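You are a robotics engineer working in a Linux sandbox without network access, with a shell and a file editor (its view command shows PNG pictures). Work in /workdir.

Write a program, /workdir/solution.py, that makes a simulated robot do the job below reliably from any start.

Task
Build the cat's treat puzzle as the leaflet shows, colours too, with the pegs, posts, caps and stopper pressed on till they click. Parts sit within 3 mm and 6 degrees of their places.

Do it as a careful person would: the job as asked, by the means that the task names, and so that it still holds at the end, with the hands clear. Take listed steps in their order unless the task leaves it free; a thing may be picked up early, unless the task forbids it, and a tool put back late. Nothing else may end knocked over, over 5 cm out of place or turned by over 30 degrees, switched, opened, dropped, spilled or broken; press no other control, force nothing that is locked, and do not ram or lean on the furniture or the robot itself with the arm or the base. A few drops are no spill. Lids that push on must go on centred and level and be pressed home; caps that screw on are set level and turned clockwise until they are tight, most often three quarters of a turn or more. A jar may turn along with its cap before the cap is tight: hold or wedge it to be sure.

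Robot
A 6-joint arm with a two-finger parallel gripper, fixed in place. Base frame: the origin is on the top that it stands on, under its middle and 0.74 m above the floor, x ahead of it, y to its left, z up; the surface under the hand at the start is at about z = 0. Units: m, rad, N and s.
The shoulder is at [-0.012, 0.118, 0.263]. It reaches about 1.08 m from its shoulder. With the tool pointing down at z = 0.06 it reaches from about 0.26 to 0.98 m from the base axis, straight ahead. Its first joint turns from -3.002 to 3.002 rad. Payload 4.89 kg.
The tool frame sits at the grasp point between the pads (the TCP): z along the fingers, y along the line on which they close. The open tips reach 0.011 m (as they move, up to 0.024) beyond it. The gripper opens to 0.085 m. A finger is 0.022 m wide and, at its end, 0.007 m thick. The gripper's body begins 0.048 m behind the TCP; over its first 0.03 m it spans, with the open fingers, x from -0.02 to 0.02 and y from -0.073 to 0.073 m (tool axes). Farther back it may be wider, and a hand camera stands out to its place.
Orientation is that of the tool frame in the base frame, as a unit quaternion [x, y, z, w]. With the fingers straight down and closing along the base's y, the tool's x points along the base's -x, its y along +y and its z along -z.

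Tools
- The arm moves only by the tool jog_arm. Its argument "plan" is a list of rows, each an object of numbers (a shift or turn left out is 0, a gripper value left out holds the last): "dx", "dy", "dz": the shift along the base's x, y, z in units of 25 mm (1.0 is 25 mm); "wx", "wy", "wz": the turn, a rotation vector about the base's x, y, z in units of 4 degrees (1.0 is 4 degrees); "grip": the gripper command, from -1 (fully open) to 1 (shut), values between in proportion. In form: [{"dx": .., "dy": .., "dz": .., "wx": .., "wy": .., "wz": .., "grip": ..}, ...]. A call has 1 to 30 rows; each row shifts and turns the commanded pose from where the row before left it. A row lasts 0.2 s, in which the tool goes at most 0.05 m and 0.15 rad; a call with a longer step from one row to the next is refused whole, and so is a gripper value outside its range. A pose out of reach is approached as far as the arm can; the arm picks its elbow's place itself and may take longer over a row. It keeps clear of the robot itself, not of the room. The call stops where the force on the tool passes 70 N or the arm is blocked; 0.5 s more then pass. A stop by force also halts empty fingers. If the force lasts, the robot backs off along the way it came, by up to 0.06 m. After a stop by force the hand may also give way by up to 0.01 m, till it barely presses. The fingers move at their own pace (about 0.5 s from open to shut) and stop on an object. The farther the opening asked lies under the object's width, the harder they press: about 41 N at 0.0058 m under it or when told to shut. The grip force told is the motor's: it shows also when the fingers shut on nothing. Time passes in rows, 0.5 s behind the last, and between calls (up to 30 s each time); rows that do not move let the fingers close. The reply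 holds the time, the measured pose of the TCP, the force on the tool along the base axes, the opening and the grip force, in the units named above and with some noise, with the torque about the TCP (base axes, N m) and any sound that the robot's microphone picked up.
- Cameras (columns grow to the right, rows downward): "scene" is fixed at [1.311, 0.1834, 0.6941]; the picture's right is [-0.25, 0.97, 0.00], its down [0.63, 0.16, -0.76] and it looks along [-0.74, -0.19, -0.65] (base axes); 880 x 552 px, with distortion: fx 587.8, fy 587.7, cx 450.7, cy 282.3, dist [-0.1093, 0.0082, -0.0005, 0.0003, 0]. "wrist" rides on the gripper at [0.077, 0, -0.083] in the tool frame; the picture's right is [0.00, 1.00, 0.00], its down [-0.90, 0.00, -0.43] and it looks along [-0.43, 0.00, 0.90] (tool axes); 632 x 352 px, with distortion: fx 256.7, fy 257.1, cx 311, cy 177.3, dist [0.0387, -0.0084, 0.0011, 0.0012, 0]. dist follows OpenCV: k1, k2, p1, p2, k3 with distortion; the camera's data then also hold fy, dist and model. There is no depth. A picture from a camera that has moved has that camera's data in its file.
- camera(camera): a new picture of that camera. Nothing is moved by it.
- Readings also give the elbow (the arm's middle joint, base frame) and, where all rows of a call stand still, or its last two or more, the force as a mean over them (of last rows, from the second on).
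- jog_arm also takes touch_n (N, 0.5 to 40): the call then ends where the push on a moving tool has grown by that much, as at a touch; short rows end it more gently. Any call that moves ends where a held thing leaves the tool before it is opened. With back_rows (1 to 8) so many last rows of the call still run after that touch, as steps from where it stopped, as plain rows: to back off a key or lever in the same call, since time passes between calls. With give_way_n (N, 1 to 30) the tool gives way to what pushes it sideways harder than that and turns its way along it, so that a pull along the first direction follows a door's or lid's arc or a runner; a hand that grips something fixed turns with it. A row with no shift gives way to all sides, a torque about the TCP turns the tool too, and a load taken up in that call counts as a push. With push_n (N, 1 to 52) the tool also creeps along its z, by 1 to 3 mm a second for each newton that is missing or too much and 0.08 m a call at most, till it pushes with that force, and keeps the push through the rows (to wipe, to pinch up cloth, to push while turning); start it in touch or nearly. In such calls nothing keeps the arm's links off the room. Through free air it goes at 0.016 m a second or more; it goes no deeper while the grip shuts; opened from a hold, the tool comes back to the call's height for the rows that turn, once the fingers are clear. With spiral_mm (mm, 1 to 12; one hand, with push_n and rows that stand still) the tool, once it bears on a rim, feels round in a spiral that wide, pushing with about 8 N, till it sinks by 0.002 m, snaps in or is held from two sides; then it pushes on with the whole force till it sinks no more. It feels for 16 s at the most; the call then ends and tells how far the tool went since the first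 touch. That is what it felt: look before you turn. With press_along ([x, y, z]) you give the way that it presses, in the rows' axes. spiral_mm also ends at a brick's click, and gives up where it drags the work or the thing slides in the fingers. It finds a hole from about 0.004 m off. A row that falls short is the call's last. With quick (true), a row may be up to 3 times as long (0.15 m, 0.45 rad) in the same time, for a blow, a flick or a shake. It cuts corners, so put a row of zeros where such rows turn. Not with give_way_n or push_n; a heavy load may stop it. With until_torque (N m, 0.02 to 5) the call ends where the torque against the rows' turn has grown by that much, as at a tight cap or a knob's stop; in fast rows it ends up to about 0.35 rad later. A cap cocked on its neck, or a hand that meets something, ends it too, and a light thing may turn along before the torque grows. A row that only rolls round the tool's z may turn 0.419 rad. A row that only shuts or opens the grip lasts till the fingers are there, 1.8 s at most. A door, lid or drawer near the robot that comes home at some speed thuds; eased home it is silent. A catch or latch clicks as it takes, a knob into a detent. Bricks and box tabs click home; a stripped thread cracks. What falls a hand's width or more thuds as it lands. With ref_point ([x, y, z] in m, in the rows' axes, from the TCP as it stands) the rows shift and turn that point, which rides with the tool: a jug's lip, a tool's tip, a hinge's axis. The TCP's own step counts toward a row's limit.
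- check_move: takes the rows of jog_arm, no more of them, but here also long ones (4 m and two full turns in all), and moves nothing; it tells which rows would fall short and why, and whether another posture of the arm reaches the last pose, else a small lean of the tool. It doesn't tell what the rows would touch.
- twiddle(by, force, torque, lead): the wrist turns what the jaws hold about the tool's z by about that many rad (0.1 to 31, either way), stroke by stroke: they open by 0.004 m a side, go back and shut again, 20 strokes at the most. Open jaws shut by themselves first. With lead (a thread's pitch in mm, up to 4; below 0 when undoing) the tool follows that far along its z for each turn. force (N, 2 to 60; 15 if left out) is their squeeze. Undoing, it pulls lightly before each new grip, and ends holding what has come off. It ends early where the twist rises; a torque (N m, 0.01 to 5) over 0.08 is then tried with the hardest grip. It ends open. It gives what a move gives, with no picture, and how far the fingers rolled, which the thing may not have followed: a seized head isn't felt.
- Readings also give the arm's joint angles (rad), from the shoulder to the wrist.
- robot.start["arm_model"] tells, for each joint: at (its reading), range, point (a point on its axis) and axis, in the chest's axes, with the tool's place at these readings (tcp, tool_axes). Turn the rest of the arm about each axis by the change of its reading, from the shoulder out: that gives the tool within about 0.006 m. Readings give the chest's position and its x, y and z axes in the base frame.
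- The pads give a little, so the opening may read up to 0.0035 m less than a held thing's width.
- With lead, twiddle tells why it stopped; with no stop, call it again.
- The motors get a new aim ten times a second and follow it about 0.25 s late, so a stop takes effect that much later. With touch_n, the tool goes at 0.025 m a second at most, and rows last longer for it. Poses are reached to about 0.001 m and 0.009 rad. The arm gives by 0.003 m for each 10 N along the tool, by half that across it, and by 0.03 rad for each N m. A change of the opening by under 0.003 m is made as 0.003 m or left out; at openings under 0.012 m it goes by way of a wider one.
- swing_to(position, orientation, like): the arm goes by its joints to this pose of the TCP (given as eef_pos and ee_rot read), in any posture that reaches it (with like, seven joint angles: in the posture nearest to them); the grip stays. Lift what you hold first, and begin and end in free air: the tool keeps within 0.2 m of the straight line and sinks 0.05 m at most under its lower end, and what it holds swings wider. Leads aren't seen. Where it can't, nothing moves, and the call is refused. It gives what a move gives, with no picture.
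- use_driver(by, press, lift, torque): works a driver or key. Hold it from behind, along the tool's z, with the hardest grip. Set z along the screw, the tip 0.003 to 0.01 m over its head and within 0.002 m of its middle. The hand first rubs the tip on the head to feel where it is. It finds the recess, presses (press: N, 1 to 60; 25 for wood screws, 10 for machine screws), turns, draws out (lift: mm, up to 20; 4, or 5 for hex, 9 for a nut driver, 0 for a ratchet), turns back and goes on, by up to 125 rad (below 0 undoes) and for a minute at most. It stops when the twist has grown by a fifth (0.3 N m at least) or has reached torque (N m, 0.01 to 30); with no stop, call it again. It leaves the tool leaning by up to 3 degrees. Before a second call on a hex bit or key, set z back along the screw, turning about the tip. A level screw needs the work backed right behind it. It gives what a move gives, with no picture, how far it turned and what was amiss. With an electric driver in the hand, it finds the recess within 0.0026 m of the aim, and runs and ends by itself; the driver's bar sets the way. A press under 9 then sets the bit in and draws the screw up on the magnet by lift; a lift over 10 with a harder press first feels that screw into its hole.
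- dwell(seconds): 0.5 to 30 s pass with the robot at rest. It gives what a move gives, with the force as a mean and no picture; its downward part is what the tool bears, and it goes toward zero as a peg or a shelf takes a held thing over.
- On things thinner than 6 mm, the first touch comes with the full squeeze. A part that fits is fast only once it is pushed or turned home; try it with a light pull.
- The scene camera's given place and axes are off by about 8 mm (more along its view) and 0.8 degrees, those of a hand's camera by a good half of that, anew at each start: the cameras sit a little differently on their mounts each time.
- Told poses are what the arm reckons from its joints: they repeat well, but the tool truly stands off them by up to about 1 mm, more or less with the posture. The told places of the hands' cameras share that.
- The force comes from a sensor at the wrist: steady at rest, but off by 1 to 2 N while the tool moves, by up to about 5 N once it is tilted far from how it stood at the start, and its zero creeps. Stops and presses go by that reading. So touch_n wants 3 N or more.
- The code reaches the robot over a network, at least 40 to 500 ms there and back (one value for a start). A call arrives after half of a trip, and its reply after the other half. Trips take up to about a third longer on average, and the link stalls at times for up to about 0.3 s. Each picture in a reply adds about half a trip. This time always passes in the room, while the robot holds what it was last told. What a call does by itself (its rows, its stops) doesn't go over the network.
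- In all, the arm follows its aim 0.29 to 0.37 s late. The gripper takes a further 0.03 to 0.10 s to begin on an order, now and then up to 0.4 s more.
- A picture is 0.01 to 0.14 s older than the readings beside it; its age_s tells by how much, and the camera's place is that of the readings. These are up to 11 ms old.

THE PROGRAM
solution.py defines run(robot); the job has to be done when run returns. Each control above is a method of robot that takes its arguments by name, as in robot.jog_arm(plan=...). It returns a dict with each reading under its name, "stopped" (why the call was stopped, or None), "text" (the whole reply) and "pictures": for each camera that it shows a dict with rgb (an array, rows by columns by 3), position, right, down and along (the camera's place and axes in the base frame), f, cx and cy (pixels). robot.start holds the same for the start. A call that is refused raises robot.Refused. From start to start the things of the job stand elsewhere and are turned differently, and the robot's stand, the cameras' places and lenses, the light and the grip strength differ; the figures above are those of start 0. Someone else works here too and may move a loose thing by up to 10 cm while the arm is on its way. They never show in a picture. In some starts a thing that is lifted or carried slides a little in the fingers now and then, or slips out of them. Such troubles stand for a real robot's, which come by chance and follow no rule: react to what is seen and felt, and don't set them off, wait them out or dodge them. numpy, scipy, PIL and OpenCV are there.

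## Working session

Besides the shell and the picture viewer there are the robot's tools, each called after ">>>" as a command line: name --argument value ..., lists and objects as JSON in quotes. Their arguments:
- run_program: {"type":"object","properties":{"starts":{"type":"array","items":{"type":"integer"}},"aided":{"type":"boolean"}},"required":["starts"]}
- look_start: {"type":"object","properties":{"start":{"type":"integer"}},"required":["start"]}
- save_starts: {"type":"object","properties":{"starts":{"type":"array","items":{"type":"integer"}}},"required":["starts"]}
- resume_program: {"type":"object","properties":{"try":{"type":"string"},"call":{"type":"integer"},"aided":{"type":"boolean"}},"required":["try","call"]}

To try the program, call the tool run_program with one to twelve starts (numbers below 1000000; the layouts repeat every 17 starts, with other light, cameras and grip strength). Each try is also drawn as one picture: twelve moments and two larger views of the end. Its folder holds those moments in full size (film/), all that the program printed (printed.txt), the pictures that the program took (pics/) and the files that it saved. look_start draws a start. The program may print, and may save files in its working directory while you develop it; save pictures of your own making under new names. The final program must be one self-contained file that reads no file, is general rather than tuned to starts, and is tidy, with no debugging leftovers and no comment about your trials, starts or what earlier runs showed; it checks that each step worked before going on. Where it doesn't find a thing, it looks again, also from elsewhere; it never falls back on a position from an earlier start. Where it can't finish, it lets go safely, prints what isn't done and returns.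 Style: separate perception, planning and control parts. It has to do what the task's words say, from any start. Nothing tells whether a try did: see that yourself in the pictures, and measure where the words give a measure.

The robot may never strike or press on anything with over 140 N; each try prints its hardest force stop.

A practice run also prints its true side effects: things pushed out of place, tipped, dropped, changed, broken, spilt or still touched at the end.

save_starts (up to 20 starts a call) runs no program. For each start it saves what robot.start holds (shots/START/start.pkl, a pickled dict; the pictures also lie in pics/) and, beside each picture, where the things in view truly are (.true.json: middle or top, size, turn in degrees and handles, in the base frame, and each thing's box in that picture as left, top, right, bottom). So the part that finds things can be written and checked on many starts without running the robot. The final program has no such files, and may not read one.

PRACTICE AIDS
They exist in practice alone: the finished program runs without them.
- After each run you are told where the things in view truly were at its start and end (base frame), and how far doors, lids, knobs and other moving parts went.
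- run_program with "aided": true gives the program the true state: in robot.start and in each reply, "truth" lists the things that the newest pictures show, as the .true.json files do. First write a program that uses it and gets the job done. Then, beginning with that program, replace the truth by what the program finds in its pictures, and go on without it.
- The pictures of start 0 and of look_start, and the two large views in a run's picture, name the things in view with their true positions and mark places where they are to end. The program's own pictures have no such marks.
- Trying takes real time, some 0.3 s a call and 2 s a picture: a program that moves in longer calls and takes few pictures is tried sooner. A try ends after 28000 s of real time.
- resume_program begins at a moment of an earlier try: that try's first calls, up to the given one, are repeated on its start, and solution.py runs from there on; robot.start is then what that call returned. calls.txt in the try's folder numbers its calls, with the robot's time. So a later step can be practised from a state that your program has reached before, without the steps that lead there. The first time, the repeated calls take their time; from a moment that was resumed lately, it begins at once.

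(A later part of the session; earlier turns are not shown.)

```bash
cd /workdir && wc -l src/*.py && cat dev/build.sh && free -m && df -h . | tail -1
```

```text
   103 src/00_geometry.py
   439 src/10_models.py
   406 src/20_vision.py
   234 src/30_finding.py
   254 src/40_motion.py
   288 src/50_grasps.py
   205 src/60_control.py
   248 src/70_survey.py
   411 src/80_build.py
  2588 total
cd /workdir
if [ $# -eq 0 ]; then cat src/*.py | grep -v '# DEV$' > solution.py; else cat src/*.py > solution.py; fi
for h in "$@"; do cat dev/$h.py >> solution.py; done
python -c "import ast;ast.parse(open('/workdir/solution.py').read())" && wc -l solution.py
               total        used        free      shared  buff/cache   available
Mem:            3984         281        3795          13          65        3703
Swap:              0           0           0
/dev/vda        252G  2.9G   79G   4% /
```

```bash
cd /workdir && cat src/80_build.py
```

```text
# ======================================================================================
# Control: building
# ======================================================================================

CLEAR_OF_HOLE = 0.018           # the height over a hole's mouth from which the hand takes a last look
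TIP_PUSHES = (25, 38, 52)       # N
GRIP_PUSHES = (0.35, 0.62, 0.78)    # as shares of the grip's force; a part slides between the pads under a harder push
TAPS = np.array([(2, 0), (-2, 0), (1, 1.7), (-1, -1.7), (-1, 1.7), (1, -1.7), (4, 0), (-4, 0), (3, 1.7), (-3, -1.7),
                 (3, -1.7), (-3, 1.7)]) * MM        # along the pads and across them


class Builder:
    def __init__(self, robot):
        self.table, self.hand = Table(), Hand(robot)
        self.pilot = Pilot(self.hand, self.table)
        self.surveyor = Surveyor(self.pilot)
        self.places = []
        self.latched = set()                    # the places at which a part has clicked
        self.stuck = set()                      # those at which pressing did not get it home
        self.spots = []                         # free spots for putting the held part down
        self.setbacks = 0                       # since the last part went home
        self.misses = 0                         # vain tries to seat the held part

    def is_done(self, place):
        return place in self.table.seated and (place in self.latched or not place.clicks)

    def build(self):
        steps = self.surveyor.survey()
        self.places = [place for step in steps for place in step]
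        for _ in range(3):
            for step in steps:
                self.do_step(step)
            self.surveyor.retried(self.inspect)
            if all(map(self.is_done, self.places)):
                return

    def do_step(self, step):
        self.setbacks = 0
        for _ in range(10 + 10 * len(step)):
            todo = [place for place in step if not self.is_done(place) and all(base in self.table.seated for base in place.bases)]
            if not todo and not self.pilot.load or self.setbacks > 7:
                break
            try:
                unlatched = [place for place in todo if place in self.table.seated]
                if self.pilot.load:
                    self.deliver(todo)
                elif unlatched:
                    self.press_home(unlatched[0])
                elif not self.fetch(todo):
                    break
            except Setback as setback:
                print(f"setback: {setback}")
                self.setbacks += 1
                self.check_load()
        self.let_go()

    def check_load(self):
        """Notes it if the held part has left the fingers."""
        load = self.pilot.load
        if load and self.hand.opening < self.pilot.pinch.width * MM - 5 * MM:
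            print(f"the {load.shape.name} has slipped out")
            self.surveyor.lose(Thing(load.shape, self.hand.tool @ load.pose))
            self.pilot.load = None

    # ---- taking a part

    def fetch(self, places):
        """Takes a part for one of some places, or one that is in its way; tells whether there is any to take."""
        table, shapes = self.table, list(dict.fromkeys(place.shape for place in places))
        self.pilot.rise()
        self.surveyor.watch_leaflet()
        for shape in [s for s in self.surveyor.last_seen if table.missing(s) > 0]:
            self.surveyor.hunt(shape)
            self.surveyor.last_seen.pop(shape)
        if not any(t.shape in shapes for t in table.loose) and not any(self.surveyor.hunt(shape) for shape in shapes):
            return False
        parts = sorted((t for t in table.loose if t.shape in shapes),
                       key=lambda t: (t.tilt < 15 * DEG, -t.pose[2, 3] // 0.008, np.linalg.norm(t.centre - table.board.centre)))
        first = self.setbacks // 2 % len(parts)
        for part in parts[first:] + parts[:first]:
            if part in table.loose and self.take(part, places):
                return True
        for blocker in self.blockers(parts, places):
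            if blocker in table.loose and self.take(blocker, []):
                return True
        raise Setback("no part can be taken as things lie")

    def blockers(self, parts, places):
        """The loose parts that lie on some places or nearest to some parts."""
        for place in places:
            yield from self.table.in_the_way(place)
        points = [t.centre for t in parts] + [self.table.home(place).centre for place in places]
        distances = {t: t.distance(np.array(points)).min() for t in self.table.loose if t not in parts}
        yield from [t for t in sorted(distances, key=distances.get) if distances[t] < 0.1][:3]

    def take(self, part, places):
        """Picks a part up so that it can be seated, or else put down better; tells whether there is a way to."""
        table, pilot = self.table, self.pilot
        views = self.surveyor.examine(part)
        if views is None:
            raise Setback(f"the {part.shape.name} is not where it was")
        print("  take", part.shape.name, "tilt", round(part.tilt / DEG), part.centre * 1e3)  # DEV
        for place in places:
            if place.shape is part.shape and place not in self.stuck and self.sits_in(part, place):
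                table.loose.remove(part)
                table.seated.append(place)
                return True
        stops = list(itertools.islice(plan_pickups(pilot.room(part), self.hand.tool, part, home_goals(table, part, places)), 12))
        self.spots = []
        if not stops:
            self.spots = self.surveyor.find_spots(part.centre)
            goals = parking_goals(part.shape, self.spots, max(part.tilt + 10 * DEG, min(part.shape.tilts) * DEG))
            stops = list(itertools.islice(plan_pickups(pilot.room(part), self.hand.tool, part, goals), 12))
        if not stops:
            return False
        first = 2 * self.setbacks % len(stops)
        stop = pilot.go(stops[first:] + stops[:first], lambda stop: stop.hover, lambda stop: stop.opening)
        print("   pick w", stop.pinch.width, "open", round(stop.opening * 1e3), "cost", round(stop.cost, 1), "lean", round(angle_between(stop.tool[:3, 2], -Z) / DEG), "to", stop.goal.place and stop.goal.place.spot)  # DEV
        self.close_on(part, stop, views)
        return True

    def close_on(self, part, stop, views):
        """From over a part: takes a last look, goes down round it, grips it and lifts it."""
        table, hand, shape = self.table, self.hand, part.shape
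        hand.settle(stop.hover)
        view, others = hand.wrist_view(), table.besides(part)
        now = table.settled(shape, stop.part.pose, views + [view] * 2, others, (4, 3, 2, 1.5))
        last = judged(shape, now.pose, [view], others, shaded=True)
        print("      hover", round(now.score, 2), round(last.score, 2), round(last.seen), (now.centre - stop.part.centre) * 1e3, round(gap(now.pose, stop.part.pose)[1] / DEG, 1))  # DEV
        if last.score < LOST and last.seen > 30 or np.linalg.norm(now.centre - stop.part.centre) > 4 * MM:
            raise Setback(f"the {shape.name} has moved")
        tool = shifted(stop.tool, (now.centre - stop.part.centre) * (1, 1, 0))
        hand.settle(shifted(tool, Z * (hand.tool[2, 3] - tool[2, 3])), Z * tip_reach(stop.opening))
        aim = shifted(hand.tool, Z * (tool[2, 3] - hand.tool[2, 3]))
        if hand.feel(shifted(aim, 6 * MM * Z), 5) or hand.feel(aim, 4, 2 * MM):
            print("      touch at", round((hand.tool[2, 3] - aim[2, 3]) * 1e3, 1))  # DEV
            if hand.tool[2, 3] > aim[2, 3] + 2.5 * MM:
                raise Setback(f"the fingers met something beside the {shape.name}")
            hand.withdraw(2 * MM)
        hand.set_opening(0)
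        print("      grip", round(hand.opening * 1e3, 1), hand.force - hand.idle_force, (hand.tool - tool)[:3, 3] * 1e3)  # DEV
        if not -4.5 * MM < hand.opening - stop.pinch.width * MM < 1.5 * MM:
            hand.set_opening(stop.opening)
            raise Setback(f"the fingers did not get hold of the {shape.name}")
        table.loose.remove(part)
        load = Thing(shape, inverse(hand.tool) @ now.pose)
        self.pilot.load, self.pilot.pinch, self.misses = Thing(shape, centred(load, stop.pinch)), stop.pinch, 0

    # ---- setting a part down

    def deliver(self, places):
        """Seats the held part in one of some places, or else puts it down where it can be taken better."""
        pilot = self.pilot
        goals = home_goals(self.table, pilot.load, places)
        stops = list(itertools.islice(plan_deliveries(pilot.room(), self.hand.tool, pilot.load, pilot.pinch, goals), 12))
        if (self.misses == 3 or not stops) and self.park(places):
            return
        if not stops:
            raise Setback(f"there is no room to set the {pilot.load.shape.name} down")
        first = 2 * self.misses % len(stops)
        self.seat(stops[first:] + stops[:first])

    def look_at_load(self):
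        """Fits the held part to a new view; gives the view and how far the part is from where it was thought to be."""
        pilot, view = self.pilot, self.hand.wrist_view()
        self.check_load()
        if not pilot.load:
            raise Setback("the hand is empty")
        load = fit_load(pilot.load, view)
        moved = (np.linalg.norm(load.centre - pilot.load.centre), gap(load.pose, pilot.load.pose)[1]) if load.score > LOST else (0, 0)
        pilot.load = load if load.score > LOST else pilot.load
        return view, moved

    def seat(self, stops):
        table, hand, pilot = self.table, self.hand, self.pilot

        def hover(stop):
            return shifted(stop.tool, Z * (stop.goal.place.depth * MM + CLEAR_OF_HOLE))

        try:
            stop = pilot.carry(stops, hover) if self.misses < 2 else pilot.go(stops, hover)
        except Setback:
            self.misses += 1
            raise
        place, spin = stop.goal.place, inverse(table.board.pose) @ stop.goal.pose
        print("   seat", place.spot, "cost", round(stop.cost, 1), "lean", round(angle_between(stop.tool[:3, 2], -Z) / DEG))  # DEV
        hand.settle(hover(stop))
        view, (slid, swung) = self.look_at_load()
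        if not self.surveyor.track(table.board, [view], [Thing(place.shape, hand.tool @ pilot.load.pose)]):
            self.surveyor.resurvey()
            raise Setback("the board has been moved")
        home = table.board.pose @ spin
        if slid > 3 * MM or swung > 3 * DEG or gap(home, stop.goal.pose)[0] > 3 * MM:
            return
        self.misses += 1
        self.insert(place, home)
        self.release(stop.opening, stop.hover[2, 3] - stop.tool[2, 3])
        table.seated.append(place)
        self.stuck.discard(place)
        if hand.clicked and place.clicks:
            self.latched.add(place)
        else:
            self.verify(place, [hand.wrist_view()])
        self.setbacks = 0

    def insert(self, place, home):
        """Lowers the held part into its hole, feels for the hole if it meets the rim, and pushes it home."""
        hand, held, is_peg = self.hand, self.pilot.load.pose, place.shape in PEGS.values()
        tool = home @ inverse(held)

        def height():
            return (hand.tool @ held)[2, 3] - home[2, 3]

        def descend(to, force, step):
            return hand.feel(shifted(hand.tool, Z * (to - height())), force, step)

        hand.clicked = False
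        hand.settle(shifted(tool, Z * height()), held[:3, 3])
        print("      aim error", (hand.tool @ held - home)[:2, 3] * 1e3, rotvec((hand.tool @ held)[:3, :3] @ home[:3, :3].T) / DEG)  # DEV
        if not descend(place.depth * MM + 4 * MM, 5, 5 * MM):
            descend(-4 * MM, 11 if is_peg else 4, 2 * MM)
        print("      touch", round(height() * 1e3, 1), hand.force - hand.idle_force, hand.clicked)  # DEV
        found = height() < place.catch * MM
        if not found and height() < place.depth * MM + 6 * MM:
            found = self.tap_for_hole(tool, place) if is_peg else self.circle_for_hole(tool, place)
        self.check_load()
        if not found or not self.pilot.load:
            hand.relax()
            raise Setback(f"the {place.shape.name} did not go into its place")
        for share in GRIP_PUSHES if place.clicks else GRIP_PUSHES[:1]:
            if not hand.clicked and height() > -3 * MM:
                hand.push(share * hand.squeeze)
                print("      push", round(share * hand.squeeze), round(height() * 1e3, 1), hand.force - hand.idle_force, hand.clicked)  # DEV

    def circle_for_hole(self, home, place):
        """Rubs the held part round on the rim of its hole; home is the hand's pose with the part in place."""
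        hand, rim = self.hand, self.hand.tool[2, 3]
        hand.push(10, 5, spiral_mm=4)
        print("      SPIRAL", (hand.tool - home)[:3, 3] * 1e3, hand.force - hand.idle_force, hand.clicked, str(hand.reply["stopped"])[17:50])  # DEV
        return hand.tool[2, 3] < max(home[2, 3] + place.catch * MM, rim - place.depth * MM + 2.5 * MM)

    def tap_for_hole(self, home, place):
        """Sets a peg down here and there round its hole, since rubbing would swing it between the pads."""
        hand, across = self.hand, unit(home[:3, 1] * (1, 1, 0))
        over, taps = shifted(home, Z * (hand.tool[2, 3] - home[2, 3] + 8 * MM)), [(hand.tool[2, 3], np.zeros(3))]
        for offset in TAPS @ (np.cross(across, Z), across):
            hand.tap(shifted(over, offset), 0.016, 11)
            taps.append((hand.tool[2, 3], offset))
            print("      tap", offset[:2] * 1e3, (hand.tool - home)[:3, 3] * 1e3, hand.force - hand.idle_force, hand.clicked)  # DEV
            (lowest, best), highest = min(taps, key=lambda tap: tap[0]), max(height for height, _ in taps)
            if hand.clicked or lowest < max(home[2, 3] + place.catch * MM, highest - 4 * MM):
                if best is not offset:
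                    hand.tap(shifted(over, best), 0.016, 11)
                return hand.tool[2, 3] < lowest + 2 * MM
        return False

    def release(self, opening, rise):
        self.hand.relax()
        self.hand.set_opening(opening)
        self.pilot.load = None
        self.hand.withdraw(rise)

    def sits_in(self, part, place):
        home = self.table.board.pose @ place.pose
        turned = 0 if part.shape.is_round else abs(wrap(2 * (yaw_of(part.pose) - yaw_of(home)))) / 2
        offset = part.centre - apply(home, part.shape.centre)
        slack = place.catch / 3.6 if place.clicks else 0.65
        return (np.hypot(*offset[:2]) < max(2, 1.7 * slack) * MM and -2.5 * MM < offset[2] < 3.5 * slack * MM
                and max(part.tilt, turned) < max(4.5, 3.3 * slack) * DEG)

    def verify(self, place, views):
        """Makes sure that a part sits in its place; if it does not, it counts as loose again."""
        table, home = self.table, self.table.board.pose @ place.pose
        table.seated.remove(place)
        others = table.besides(None)
        part = fit(place.shape, home, views, stiffness((0.3, 0.3, 0.2), (0.5, 0.5, 0.5)), others, (3, 2, 1.5), shaded=True)
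        print("      verify", round(part.score, 2), round(part.seen), (part.pose - home)[:3, 3] * 1e3, round(gap(part.pose, home)[1] / DEG, 1))  # DEV
        if part.score < LIKELY or not self.sits_in(part, place):
            table.seated.append(place)
            views = self.pilot.look_round(part.centre, 3, others)
            table.seated.remove(place)
            self.surveyor.refresh(views, part.centre)
            home = table.board.pose @ place.pose
            part = max((fit(place.shape, shifted(home, Z * rise), views, LOOSE, others, (6, 4, 3, 2, 1.5))
                        for rise in (0, place.depth * MM / 2, place.depth * MM)), key=lambda t: t.score)
            print("      verify again", round(part.score, 2), round(part.seen), (part.pose - home)[:3, 3] * 1e3, round(gap(part.pose, home)[1] / DEG, 1))  # DEV
        if part.score > LOST and self.sits_in(part, place):
            table.seated.append(place)
            return
        self.latched.discard(place)
        if part.score > LIKELY:
            table.loose.append(part)
        else:
            self.surveyor.lose(part)
        raise Setback(f"{place} does not sit right")

    def press_home(self, place):
        """Presses a seated part with the shut fingertips until it clicks."""
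        table, hand, pilot = self.table, self.hand, self.pilot
        pilot.rise()
        hand.set_opening(0)
        others = [table.home(other) for other in table.seated if other is not place] + table.loose + table.slabs
        tools = plan_presses(Room(hand.arm, others), hand.tool, table.home(place))
        tool = pilot.go(tools, lambda T: shifted(T, Z * CLEAR_OF_HOLE))
        before = table.board.pose
        hand.settle(shifted(tool, Z * CLEAR_OF_HOLE))
        if not self.surveyor.track(table.board, [hand.wrist_view()]):
            self.surveyor.resurvey()
            raise Setback("the board has been moved")
        tool = table.board.pose @ inverse(before) @ tool
        hand.settle(shifted(tool, Z * CLEAR_OF_HOLE), Z * tip_reach(0))
        hand.clicked = False
        touched = hand.feel(shifted(hand.tool, Z * (tool[2, 3] - hand.tool[2, 3] - 4 * MM)), 4, 2 * MM)
        print("   press", place.spot, "touch", round((hand.tool - tool)[2, 3] * 1e3, 1))  # DEV
        for force in TIP_PUSHES if touched else ():
            if not hand.clicked and -3 * MM < hand.tool[2, 3] - tool[2, 3] < (place.catch + 1) * MM:
                hand.push(force, 10)
                print("      push", force, round((hand.tool - tool)[2, 3] * 1e3, 1), hand.force - hand.idle_force, hand.clicked)  # DEV
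        is_home = hand.clicked or touched and abs(hand.tool[2, 3] - tool[2, 3]) < 2 * MM
        hand.relax()
        hand.withdraw(0.025)
        if not hand.clicked:
            self.verify(place, [hand.wrist_view()])
        if is_home:
            self.latched.add(place)
            return
        self.stuck.add(place)
        table.seated.remove(place)
        table.loose.append(table.home(place))
        raise Setback(f"{place} did not click")

    def park(self, places=()):
        """Puts the held part down on a tray, if possible so that it can be taken for one of some places; tells whether
        there is a way to."""
        hand, pilot, shape = self.hand, self.pilot, self.pilot.load.shape
        self.spots = self.spots or self.surveyor.find_spots(hand.tool[:3, 3])
        room, homes = pilot.room(), home_goals(self.table, pilot.load, places)
        stops = list(itertools.islice(plan_deliveries(room, hand.tool, pilot.load, pilot.pinch, parking_goals(shape, self.spots)), 14))
        if not stops:
            return False
        for stop in stops:
            if homes and stop.part.tilt > 60 * DEG:
                onward = next(plan_pickups(room, stop.tool, stop.part, homes), None)
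                stop.cost += onward.cost / 2 if onward else 6
        stop = pilot.carry(sorted(stops, key=lambda stop: stop.cost), lambda stop: shifted(stop.tool, 0.025 * Z))
        print("   park", stop.part.centre * 1e3, "tilt", round(stop.part.tilt / DEG), "cost", round(stop.cost, 1), "lean", round(angle_between(stop.tool[:3, 2], -Z) / DEG))  # DEV
        hand.settle(shifted(stop.tool, 0.025 * Z))
        slid, swung = self.look_at_load()[1]
        if slid > 3 * MM or swung > 6 * DEG:
            return True
        if not hand.feel(shifted(hand.tool, -0.02 * Z), 4):
            hand.feel(shifted(hand.tool, -0.01 * Z), 3, 1.5 * MM)
        part = Thing(shape, hand.tool @ pilot.load.pose)
        print("      down", (part.pose - stop.part.pose)[:3, 3] * 1e3, hand.force - hand.idle_force)  # DEV
        self.table.loose.append(part)
        self.release(stop.opening, stop.hover[2, 3] - stop.tool[2, 3])
        self.spots = []
        return True

    def let_go(self):
        """Leaves the hand empty: the held part goes on a tray, or failing that on whatever is under it."""
        for _ in range(3):
            try:
                if self.pilot.load:
                    self.park()
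            except Setback as setback:
                print(f"setback: {setback}")
                self.check_load()
        if self.pilot.load:
            self.hand.feel(shifted(self.hand.tool, -Z * lowest_point(self.hand.tool, self.hand.opening, self.pilot.load)), 4)
            self.surveyor.lose(Thing(self.pilot.load.shape, self.hand.tool @ self.pilot.load.pose))
            self.release(self.hand.opening + 0.01, 0.03)

    # ---- the end

    def inspect(self):
        """Looks over the board; whatever no longer sits in its place counts as loose again."""
        table = self.table
        views = self.pilot.look_over(levelled(table.board.pose) @ flat_pose(0, 0, 0.03, np.pi / 2))
        self.surveyor.refresh(views, table.board.centre)
        for place in [p for p in table.seated if p not in self.latched and not any(p in other.bases for other in table.seated)]:
            try:
                self.verify(place, views_of(table.home(place).centre, views))
            except Setback as setback:
                print(f"setback: {setback}")

    def finish(self):
        """Lets go, takes the hand clear, and tells what is not done."""
        try:
            self.let_go()
            self.hand.withdraw(max(0.25 - self.hand.tool[2, 3], 0.01))
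            self.hand.set_opening(WIDE)
        except Setback as setback:
            print(f"setback: {setback}")
        undone = [place for place in self.places if not self.is_done(place)]
        for place in undone:
            print(f"not done: {place}" + (" has not clicked" if place in self.table.seated else ""))
        if not undone:
            print("the puzzle is built" if self.places else "not done: nothing is built")


def run(robot):
    builder = Builder(robot)
    try:
        builder.build()
    except Setback as setback:
        print(f"giving up: {setback}")
    finally:
        builder.finish()
```

```bash
cd /workdir && cat src/50_grasps.py src/60_control.py
```

```text
# ======================================================================================
# Planning: how to take a part and how to set it down
# ======================================================================================

MOST_LEAN = 62 * DEG
GAPS_TO_TAKE = ((8 * MM, 0.0), (5 * MM, 0.35), (3 * MM, 1.0))       # beside each pad, with its cost
GAPS_TO_LEAVE = ((5 * MM, 0.0), (2.5 * MM, 0.4))


class Relief:
    """The heights of things round some points, grown by several margins: what a hand from above has to clear."""
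    MARGINS = np.array([(0, -0.5), (1, 1), (2.5, 2), (4.5, 3.5), (8, 6)])       # sideways and upward, mm
    COSTS = np.array([np.inf, 6.0, 2.4, 1.1, 0.4, 0.0])

    def __init__(self, things, points):
        self.corner = points[:, :2].min(axis=0) - 0.24
        self.size = ((np.ptp(points[:, :2], axis=0) + 0.48) / MM).astype(int)
        height = np.zeros(self.size[::-1], np.float32)
        plates = [apply(t.pose, t.shape.outline) for t in things if t.shape in (BOARD, TRAY)]
        plates += [corners(low, high)[1::2] for low, high in STAND]
        for plate in sorted(plates, key=lambda plate: plate[0, 2]):
            cells = np.round((plate[:, :2] - self.corner) / MM).astype(np.int32)
            cv2.fillConvexPoly(height, cv2.convexHull(cells), float(plate[0, 2]))
        for thing in things:
            if thing.shape not in (BOARD, TRAY):
                surface, layer = apply(thing.pose, thing.shape.surface), np.zeros_like(height)
                np.maximum.at(layer.ravel(), self._cells(surface), surface[:, 2])
                layer[[0, -1]] = layer[:, [0, -1]] = 0
                height = np.maximum(height, cv2.dilate(layer, np.ones((13, 13))) if thing.shape is LEAFLET else layer)
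        self.grown = np.array([cv2.dilate(height, self._disc(r)).ravel() + up * MM for r, up in self.MARGINS], np.float32)

    @staticmethod
    def _disc(radius):
        steps = np.arange(-int(radius), int(radius) + 1)
        return (np.hypot(*np.meshgrid(steps, steps)) <= radius + 0.01).astype(np.uint8)

    def _cells(self, points):
        u, v = (np.clip((points[..., k] - self.corner[k]) / MM + 0.5, 0, self.size[k] - 1).astype(np.int32) for k in (0, 1))
        return v * self.size[0] + u

    def clears(self, points):
        return points[..., 2] > self.grown[1, self._cells(points)]

    def depth(self, points):
        """How far points lie under the heights with their widest margins."""
        return self.grown[-1, self._cells(points)] - points[..., 2]

    def tightness(self, tools, opening):
        """For each tool pose, a cost for how near the hand comes to anything."""
        cloud, level = hand_cloud(round(opening, 3)).astype(np.float32), np.full(len(tools), len(self.MARGINS))
        for piece in (cloud[cloud[:, 2] > 0], cloud[cloud[:, 2] <= 0]):
            alive = np.flatnonzero(level)
            for rows in np.array_split(alive, len(alive) // 500 + 1):
                T = tools[rows].astype(np.float32)
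                points = piece @ T[:, :3, :3].transpose(0, 2, 1) + T[:, None, :3, 3]
                cells = self._cells(points)
                i, j = np.nonzero(points[..., 2] < self.grown[-1, cells])
                np.minimum.at(level, rows[i], (points[i, j, 2] > self.grown[:, cells[i, j]]).sum(axis=0))
        return self.COSTS[level]


def plan_carry(room, start, goal, opening, load):
    """Poses of a way on which a held part keeps close over what it passes, so that it could not fall far; None if the
    arm has no such way."""
    ends = np.array([start, goal])
    relief, hand, skin = Relief(room.things, ends[:, :3, 3]), hand_cloud(round(opening, 3)), apply(load.pose, load.shape.skin)
    line = np.array([start] + glide(start, goal, laps_between(room.arm, start, goal), pace=0.2))
    steps, span = np.arange(len(line)), (goal - start)[:3, 3] * (1, 1, 0)
    ways = []
    for bow in (0, 0.12, -0.12, 0.25, -0.25):
        way = line.copy()
        way[:, :3, 3] += np.outer(np.sin(np.linspace(0, np.pi, len(line))), bow * np.cross(Z, span))
        fingers, part = (cloud @ way[:, :3, :3].transpose(0, 2, 1) + way[:, None, :3, 3] for cloud in (hand, skin))
        foot = part[..., 2].min(axis=1)
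        need = way[:, 2, 3] + np.max([relief.depth(fingers).max(axis=1) + 4 * MM, relief.depth(part).max(axis=1) + 8 * MM,
                                      BOARD.high[2] + 14 * MM - foot], axis=0)
        heights = (need - 0.01 * np.maximum(np.abs(steps[:, None] - steps) - 1, 0)).max(axis=1)
        cost = (foot + heights - way[:, 2, 3]).mean() + 0.03 * abs(bow)
        way[:, 2, 3] = heights
        ways.append((cost, [*glide(start, way[0], pace=0.2), *way[1:], *glide(way[-1], goal, pace=0.2)]))
    for _, way in sorted(ways, key=lambda way: way[0]):
        if room.arm_room(ends)[1] >= 0 and room.arm_passes(np.array([start] + way), ends):
            return way
    return None


@dataclass(eq=False)
class Grasps:
    """Ways to hold a part by one pinch: tool poses in the part's frame, and their costs."""
    pinch: Pinch
    poses: np.ndarray
    costs: np.ndarray


def pad_contact(patch, tips, x, z):
    """For pads with their tips at some points: how many of a patch's points they cover, over what extent and where."""
    u, v = (patch @ x)[None] - (tips @ x)[:, None], (tips @ z)[:, None] - (patch @ z)[None]
    covered = (np.abs(u) < 9.6 * MM) & (v > 1.4 * MM) & (v < 34 * MM)
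    share = covered / np.maximum(covered.sum(axis=1, keepdims=True), 1)
    middle = share @ patch
    extent = np.sqrt(12 * np.maximum(share @ (patch ** 2).sum(axis=1) - (middle ** 2).sum(axis=1), 0))
    return covered.sum(axis=1), extent, (share * u).sum(axis=1), middle


@functools.lru_cache(maxsize=None)
def grasps_of(shape, pinch):
    low, high = np.array(pinch.low) * MM, np.array(pinch.high) * MM
    endwise, beyond = pinch.line[2] != 0, 13 * MM * (1 - np.abs(pinch.line))
    step = 1.5 * MM if shape.is_round else 2.5 * MM
    patch, tips = lattice(low, high, step * 2 / 3), lattice(low - beyond, high + beyond, step)
    full_count = len(lattice(np.zeros(3), np.minimum(high - low, 19 * MM), step * 2 / 3))
    full_extent = min(20 * MM, 0.9 * np.linalg.norm(high - low))
    cloud = hand_cloud(round((pinch.width + 4) * MM, 4))
    cloud = cloud[cloud[:, 2] > -60 * MM]
    poses, costs = [], []
    for pitch in [0] if endwise else np.arange(-180, 180, 5) * DEG:
        z = rot(pinch.line * pitch) @ (X if endwise else -Z)
        R = np.c_[np.cross(pinch.line, z), pinch.line, z]
        count, extent, aside, middle = pad_contact(patch, tips, R[:, 0], z)
        cost = (pinch.penalty + 2 * ramp(extent, full_extent, 0) + 3.5 * ramp(count, full_count, 0) + 50 * np.abs(aside)
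                + 70 * np.hypot(*middle[:, :2].T) + 0.3 * (pitch != 0) + np.arccos(abs(np.cos(pitch))))
        keep = np.flatnonzero(extent > 0.38 * full_extent)
        origins = tips[keep] - tip_reach(pinch.width * MM) * z
        free = shape.distance((origins[:, None] + cloud @ R.T).reshape(-1, 3)).reshape(len(keep), -1).min(axis=1) > 0.9 * MM
        poses += [pose(origin, R) for origin in origins[free]]
        costs += list(cost[keep[free]])
    return Grasps(pinch, np.array(poses), np.array(costs))


def straddles(part, tool, width, opening):
    """Whether only the pads meet a part when the hand comes down over it and closes."""
    skin = apply(part.pose, part.shape.surface[::5])
    for rise, spread_to in [(0, width + 4 * MM)] + [(h * MM, opening) for h in (0, 8, 18, 30, 45)]:
        boxes = hand_boxes(round(spread_to, 4))[:, :, None]
        if box_distance(to_local(tool, skin - rise * Z), boxes[:, 0], boxes[:, 1]).min() < 0.3 * MM:
            return False
    return True


@dataclass(eq=False)
class Goal:
    """A pose to bring a part into: its place on the board, or a free spot."""
    pose: np.ndarray
    place: Place = None
    cost: float = 0.0


@dataclass(eq=False)
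class Stop:
    """A pose of the hand at which it closes on a part or lets go of it."""
    cost: float
    part: Thing
    pinch: Pinch
    tool: np.ndarray
    opening: float
    goal: Goal

    @property
    def hover(self):
        """The pose over this one in which the fingertips clear the part."""
        top = apply(self.part.pose, self.part.shape.skin)[:, 2].max()
        return shifted(self.tool, Z * max(top + 0.012 - lowest_point(self.tool, self.opening), 0.02))


def lean_costs(tools):
    lean = np.arccos(np.clip(-tools[:, 2, 2], -1, 1))
    return np.where(lean < MOST_LEAN, 0.2 * lean + 0.7 * lean ** 2 + 5 * np.abs(tools[:, 2, 1]), np.inf)


def rough_costs(relief, frames, grasps):
    """For each pose of a part and each grasp, a cost no higher than that of the stop, from a few corners of the hand."""
    boxes = hand_boxes(grasps.pinch.width * MM)
    outmost = np.concatenate([corners(*box)[1::2] for box in boxes[[0, 1, 6, 7, 14, 15]]])
    costs = np.array([lean_costs(T @ grasps.poses) for T in frames])
    for T, row in zip(frames, costs):
        alive = np.flatnonzero(np.isfinite(row))
        tools = T @ grasps.poses[alive]
        row[alive[~relief.clears(outmost @ tools[:, :3, :3].transpose(0, 2, 1) + tools[:, None, :3, 3]).all(axis=1)]] = np.inf
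    return costs


def stop_costs(room, relief, tools, width, gaps):
    """The cost of stopping in each of some tool poses with a part between the pads, and the best opening there."""
    cost, opening = lean_costs(tools), np.zeros(len(tools))
    openings = np.array([min(width + 2 * side, WIDE) for side, _ in gaps])
    for rise in (0, 0.07):
        alive = np.flatnonzero(np.isfinite(cost))
        if len(alive):
            arm_room = room.arm_room(tools[alive] + pose(rise * Z) - np.eye(4))
            cost[alive] += np.where(arm_room > 0.004, ramp(arm_room, 0.04, 0), np.inf)
    alive = np.flatnonzero(np.isfinite(cost))
    shut = relief.tightness(tools[alive], width)
    cost[alive[np.isinf(shut)]] = np.inf
    alive, shut = alive[np.isfinite(shut)], shut[np.isfinite(shut)]
    options = np.array([np.maximum(relief.tightness(tools[alive], o), shut) + extra for o, (_, extra) in zip(openings, gaps)])
    cost[alive] += options.min(axis=0)
    opening[alive] = openings[options.argmin(axis=0)]
    return cost, opening


def plan_pickups(room, start, part, goals):
    """Stops at which a part can be taken so that it can be left at one of some goals; the best come first."""
    if not goals:
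        return
    goal_poses, goal_costs = np.array([g.pose for g in goals]), np.array([g.cost for g in goals])
    here, there = Relief(room.things, part.centre[None]), Relief(room.things, goal_poses[:, :3, 3])
    frame = part.pose
    if part.shape.is_round and 3 * DEG < part.tilt < 177 * DEG:
        frame = pose(frame[:3, 3], swing(frame[:3, 1], np.cross(Z, frame[:3, 2])) @ frame[:3, :3])
        frame = part.pose @ flat_pose(0, 0, 0, yaw_of(inverse(part.pose) @ frame))
    frames = frame @ np.array(part.shape.spins)
    batches = []
    for grasps in (grasps_of(part.shape, pinch) for pinch in part.shape.pinches):
        bound = grasps.costs + rough_costs(here, frames, grasps)
        usable = np.isfinite(bound).any(axis=0)
        leaving = rough_costs(there, goal_poses, Grasps(grasps.pinch, grasps.poses[usable], None)) + goal_costs[:, None]
        bound[:, usable] += leaving.min(axis=0)
        order = np.argsort(bound, axis=None)[:min(np.isfinite(bound).sum(), 40000)]
        batches += [(bound.flat[order[k]], grasps, np.unravel_index(order[k:k + 400], bound.shape)) for k in range(0, len(order), 400)]
    found = []
    for bound, grasps, (spins, picks) in sorted(batches, key=lambda batch: batch[0]) + [(np.inf, None, (None, None))]:
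        while found and found[0].cost <= bound + 0.3:
            stop = found.pop(0)
            if straddles(stop.part, stop.tool, stop.pinch.width * MM, stop.opening):
                yield stop
        if grasps is None:
            return
        width, tools = grasps.pinch.width * MM, frames[spins] @ grasps.poses[picks]
        costs, openings = stop_costs(room, here, tools, width, GAPS_TO_TAKE)
        costs += grasps.costs[picks] + 0.01 * travel(room.arm, start, tools) + np.where(costs < Relief.COSTS[1], 0, np.inf)
        cheapest = np.argsort(costs)[:np.isfinite(costs).sum()]
        cheapest = cheapest[np.sort(np.unique(picks[cheapest], return_index=True)[1])[:20]]
        for k in cheapest:
            ends = goal_poses @ grasps.poses[picks[k]]
            leaving = stop_costs(room, there, ends, width, GAPS_TO_LEAVE)[0]
            leaving += goal_costs + 0.01 * travel(room.arm, tools[k], ends) + np.where(leaving < Relief.COSTS[1], 0, np.inf)
            if np.isfinite(leaving).any():
                found.append(Stop(costs[k] + leaving.min(), Thing(part.shape, frames[spins[k]]), grasps.pinch, tools[k],
                                  openings[k], goals[leaving.argmin()]))
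        found.sort(key=lambda stop: stop.cost)


def plan_deliveries(room, start, load, pinch, goals):
    """Stops at which a held part (a Thing in the tool frame) is at one of some goals; the best come first."""
    if not goals:
        return
    goal_poses, width = np.array([g.pose for g in goals]), pinch.width * MM
    tools = goal_poses @ inverse(load.pose)
    costs, openings = stop_costs(room, Relief(room.things, goal_poses[:, :3, 3]), tools, width, GAPS_TO_LEAVE)
    costs += np.array([g.cost for g in goals]) + 0.01 * travel(room.arm, start, tools)
    for k in np.argsort(costs)[:np.isfinite(costs).sum()]:
        yield Stop(costs[k], Thing(load.shape, goal_poses[k]), pinch, tools[k], openings[k], goals[k])


def home_goals(table, part, places):
    """The poses in which a part sits in one of some places, if no other loose part lies there."""
    return [Goal(table.home(place).pose @ spin, place) for place in places
            if place.shape is part.shape and set(table.in_the_way(place)) <= {part} for spin in part.shape.spins]


def parking_goals(shape, spots, most_tilt=np.pi):
    """The poses in which a part can be put down at some free spots; the nearer upright, the better."""
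    goals = []
    axes = [Y, -Y] if shape.is_round else [Y, -Y, X, -X]
    for (rank, spot), tilt, turn in itertools.product(enumerate(spots), shape.tilts, range(0, 360, 30)):
        for axis in (axes if tilt else axes[:1]) if tilt * DEG <= most_tilt else ():
            R = rot(Z * turn * DEG) @ rot(axis * tilt * DEG)
            goals.append(Goal(pose(spot - R @ shape.centre * (1, 1, 0) - Z * shape.lowest(R), R), None, 0.2 * rank + tilt / 25))
    return goals


def plan_presses(room, start, part):
    """Tool poses in which the shut fingertips stand on the middle of a seated part; the best come first."""
    top = apply(part.pose, Z * part.shape.high[2])
    yaws = yaw_of(part.pose) + np.arange(0, 360, 15) * DEG
    tools = np.array([pose(top + Z * tip_reach(0), tool_rotation(yaw)) for yaw in yaws])
    costs = stop_costs(room, Relief(room.things, top[None]), tools + pose(-2 * MM * Z) - np.eye(4), 0.0, [(0.0, 0.0)])[0]
    costs += 0.03 * travel(room.arm, start, tools) + (0 if part.shape.is_round else np.abs(np.cos(yaws - yaws[0])))
    return tools[np.argsort(costs)[:np.isfinite(costs).sum()]]


def centred(load, pinch):
    """A part's pose in the tool frame once the pads have drawn it into their middle."""
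    middle = (np.array(pinch.low) + pinch.high) / 2 * MM
    R = swing(load.pose[:3, :3] @ pinch.line, Y) @ load.pose[:3, :3]
    return pose(apply(load.pose, middle) * (1, 0, 1) - R @ middle, R)


# ======================================================================================
# Control: the arm, the fingers and the cameras
# ======================================================================================

STILL = {"dx": 0.0}
STIFFNESS = 3000.0              # of the arm against a push from below, N/m


class Setback(Exception):
    """A step did not work and has to be planned anew."""


class Hand:
    """Moves the arm and the fingers, takes pictures, and keeps the newest readings."""

    def __init__(self, robot):
        self.robot = robot
        self.arm = Arm(robot.start["arm_model"], np.array(robot.start["chest position"]))
        self.wrist_camera, self.scene_camera = Camera(), Camera()
        self.clicked = False
        self._note(robot.start)
        self.idle_force = self.force

    def _note(self, reply):
        self.reply = reply
        self.tool = pose(reply["eef_pos"], Rotation.from_quat(reply["ee_rot"]).as_matrix())
        self.opening = round(reply["width"], 4)
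        self.force = np.array(reply["mean force"] if "mean force" in reply else reply["ft_force"])
        self.squeeze = reply["finger_force"]
        self.clicked = self.clicked or "snap" in str(reply.get("heard"))

    def _rows(self, legs):
        rows, last = [], self.tool
        for leg in legs:
            rows += [STILL] * (2 if rows else 0)
            for T in leg:
                step = np.r_[(T[:3, 3] - last[:3, 3]) / 0.025, rotvec(T[:3, :3] @ last[:3, :3].T) / (4 * DEG)]
                rows.append(dict(zip(("dx", "dy", "dz", "wx", "wy", "wz"), step.tolist())))
                last = T
        return rows

    def _jog(self, rows, **options):
        """Runs rows; tells whether they all ran."""
        for first in range(0, len(rows), 30):
            try:
                self._note(self.robot.jog_arm(plan=rows[first:first + 30], **options))
            except self.robot.Refused as refusal:
                raise Setback(f"a move was refused ({refusal})") from None
            if self.reply["stopped"]:
                return False
        return True

    def _line(self, goal, step):
        """Poses on the straight way to a goal, at most a step apart."""
        shift, turn = goal[:3, 3] - self.tool[:3, 3], rotvec(goal[:3, :3] @ self.tool[:3, :3].T)
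        count = int(np.ceil(max(np.linalg.norm(shift) / step, np.linalg.norm(turn) / (10 * step), 1)))
        return [pose(self.tool[:3, 3] + t * shift, rot(t * turn) @ self.tool[:3, :3]) for t in np.arange(1, count + 1) / count]

    def can_follow(self, poses):
        picks = np.unique(np.linspace(0, len(poses) - 1, 28).round().astype(int))
        try:
            return not self.robot.check_move(plan=self._rows([[poses[k] for k in picks]])).get("would fall short")
        except self.robot.Refused:
            return True

    def follow(self, legs):
        """Runs through free air along legs of poses, pausing at the corners between them."""
        if not self._jog(self._rows(legs) + [STILL]):
            raise Setback(f"a move was stopped ({self.reply['stopped']})")
        if legs and gap(self.tool, legs[-1][-1])[0] > 0.03:
            raise Setback("a move fell short")

    def creep(self, way):
        """Follows poses slowly, ready to stop at a touch."""
        if not self._jog(self._rows([way]) + [STILL], touch_n=10):
            raise Setback(f"a move was stopped ({self.reply['stopped']})")

    def withdraw(self, height):
        """Goes straight up, gently at first."""
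        first = min(height, 0.016)
        leg = self._line(shifted(self.tool, Z * first), 0.004)
        self.follow([leg + glide(leg[-1], shifted(leg[-1], Z * (height - first)))])

    def feel(self, goal, force, step=0.005):
        """Goes straight toward a pose until it is there or something pushes back; tells whether something did."""
        return not self._jog(self._rows([self._line(goal, step)]), touch_n=force)

    def tap(self, over, depth, force):
        """Rises, moves to a pose and goes down from there by some depth, or until something pushes back."""
        way = [shifted(self.tool, Z * (over[2, 3] - self.tool[2, 3]) * share) for share in (0.5, 1)]
        self._jog(self._rows([way, [over]]) + [STILL])
        self.feel(shifted(self.tool, -depth * Z), force, 2.5 * MM)

    def settle(self, goal, point=np.zeros(3)):
        """Corrects the pose in free air until a point of the tool is where it would be in a goal pose."""
        if gap(self.tool, goal)[1] > 0.4 * DEG:
            self._jog(self._rows([self._line(goal, 0.005)]) + [STILL])
        for _ in range(2):
            error = apply(goal, point) - apply(self.tool, point)
            if np.abs(error[:2]).max() > 0.6 * MM or abs(error[2]) > 2 * MM:
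                self._jog(self._rows([self._line(shifted(self.tool, error), 0.005)]) + [STILL])
        if np.linalg.norm(apply(goal, point) - apply(self.tool, point)) > 4 * MM:
            raise Setback("the hand does not get to its place")
        self.idle_force = self.force

    def push(self, force, rows=8, **options):
        self._jog([STILL] * rows, push_n=force, press_along=[0, 0, -1], **options)

    def relax(self):
        """Rises until the hand no longer presses down."""
        for _ in range(4):
            load = self.force[2] - self.idle_force[2]
            if load < 3:
                return
            self._jog(self._rows([self._line(shifted(self.tool, Z * max((load - 1) / STIFFNESS, MM)), 0.004)]) + [STILL])

    def set_opening(self, opening):
        if abs(opening - self.opening) > 1.5 * MM:
            self._jog([{"grip": float(np.clip(1 - 2 * opening / WIDE, -1, 1))}])

    def wrist_view(self):
        return View(self.robot.camera(camera="wrist")["pictures"]["wrist"], self.wrist_camera, self.tool, self.opening)

    def scene_view(self):
        return View(self.robot.camera(camera="scene")["pictures"]["scene"], self.scene_camera)


class Pilot:
    """Takes the hand, with what it carries, from place to place."""

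    def __init__(self, hand, table):
        self.hand, self.table = hand, table
        self.load = self.pinch = None           # the held part, in the tool frame, and how it is held

    def room(self, *without):
        return Room(self.hand.arm, [t for t in self.table.parts + self.table.slabs if t not in without])

    def rise(self):
        height = CRUISE - lowest_point(self.hand.tool, self.hand.opening, self.load)
        if height > 3 * MM:
            self.hand.withdraw(height)

    def is_feasible(self, room, way):
        """Has the robot check a way that comes near to the arm's limits."""
        return room.arm_room(way).min() > 0.04 or self.hand.can_follow(way)

    def carry(self, options, target):
        """Takes the held part to the first of some options that there is a way to, low if no part is astray."""
        hand, room = self.hand, self.room()
        for option in options[:4] if sum(map(self.table.missing, KIT)) <= 1 else ():
            way = plan_carry(room, hand.tool, target(option), hand.opening, self.load)
            if way and self.is_feasible(room, way):
                print("      carry", len(way), "rows, foot", np.round([1e3 * lowest_point(T, hand.opening, self.load) for T in way[::max(len(way) // 8, 1)]]))  # DEV
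                hand.creep(way)
                return option
        return self.go(options, target)

    def go(self, options, target=lambda option: option, opening=None):
        """Goes to the first of some options that there is a clear way to, feeling its way down; gives that option."""
        hand, room = self.hand, self.room()
        self.rise()
        for option in itertools.islice(options, 15):
            goal = target(option)
            if opening:
                hand.set_opening(opening(option))
                self.rise()
            above = over_parts(goal, hand.opening, self.load)
            legs = plan_path(room, hand.tool, above, hand.opening, self.load)
            if legs is not None and self.is_feasible(room, [T for leg in legs for T in leg] + [goal]):
                hand.follow(legs)
                if above[2, 3] > goal[2, 3] + MM and hand.feel(goal, 8):
                    raise Setback(f"the way down was stopped ({hand.reply['stopped']})")
                return option
        raise Setback("there is no clear way for the arm")

    def look(self, eyes, points, yaws=None):
        """A list with the view of some points from the best of some places; empty if the arm gets to none."""
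        self.rise()
        if not self.load:
            self.hand.set_opening(WIDE)
        try:
            self.go(view_poses(self.room(), self.hand.tool, eyes, points, yaws))
        except Setback as setback:
            print("      no view:", setback)  # DEV
            return []
        return [self.hand.wrist_view()]

    def look_round(self, point, count, hiding):
        """Near views of a point from several sides."""
        views = []
        for _ in range(count):
            views += self.look(eyes_round(point, hiding, [v.eye for v in views]), square_grid(0.03, 0.03) + point)
        return views

    def look_over(self, frame, sides=((-1, -1), (-1, 1), (1, 1), (1, -1))):
        """Views that together cover an area somewhat larger than a tray."""
        sides = [np.r_[side, 0] for side in sides]
        first = np.argmin([np.linalg.norm(apply(frame, side * 0.1) - self.hand.tool[:3, 3]) for side in sides])
        views = []
        for side in sides[first:] + sides[:first]:
            eye = apply(frame, side * (0.08, 0.11, 0) + 0.25 * Z)
            views += self.look(eyes_near(eye), apply(frame, square_grid(0.12, 0.06) + side * (0.03, 0.05, 0)))
        return views
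```

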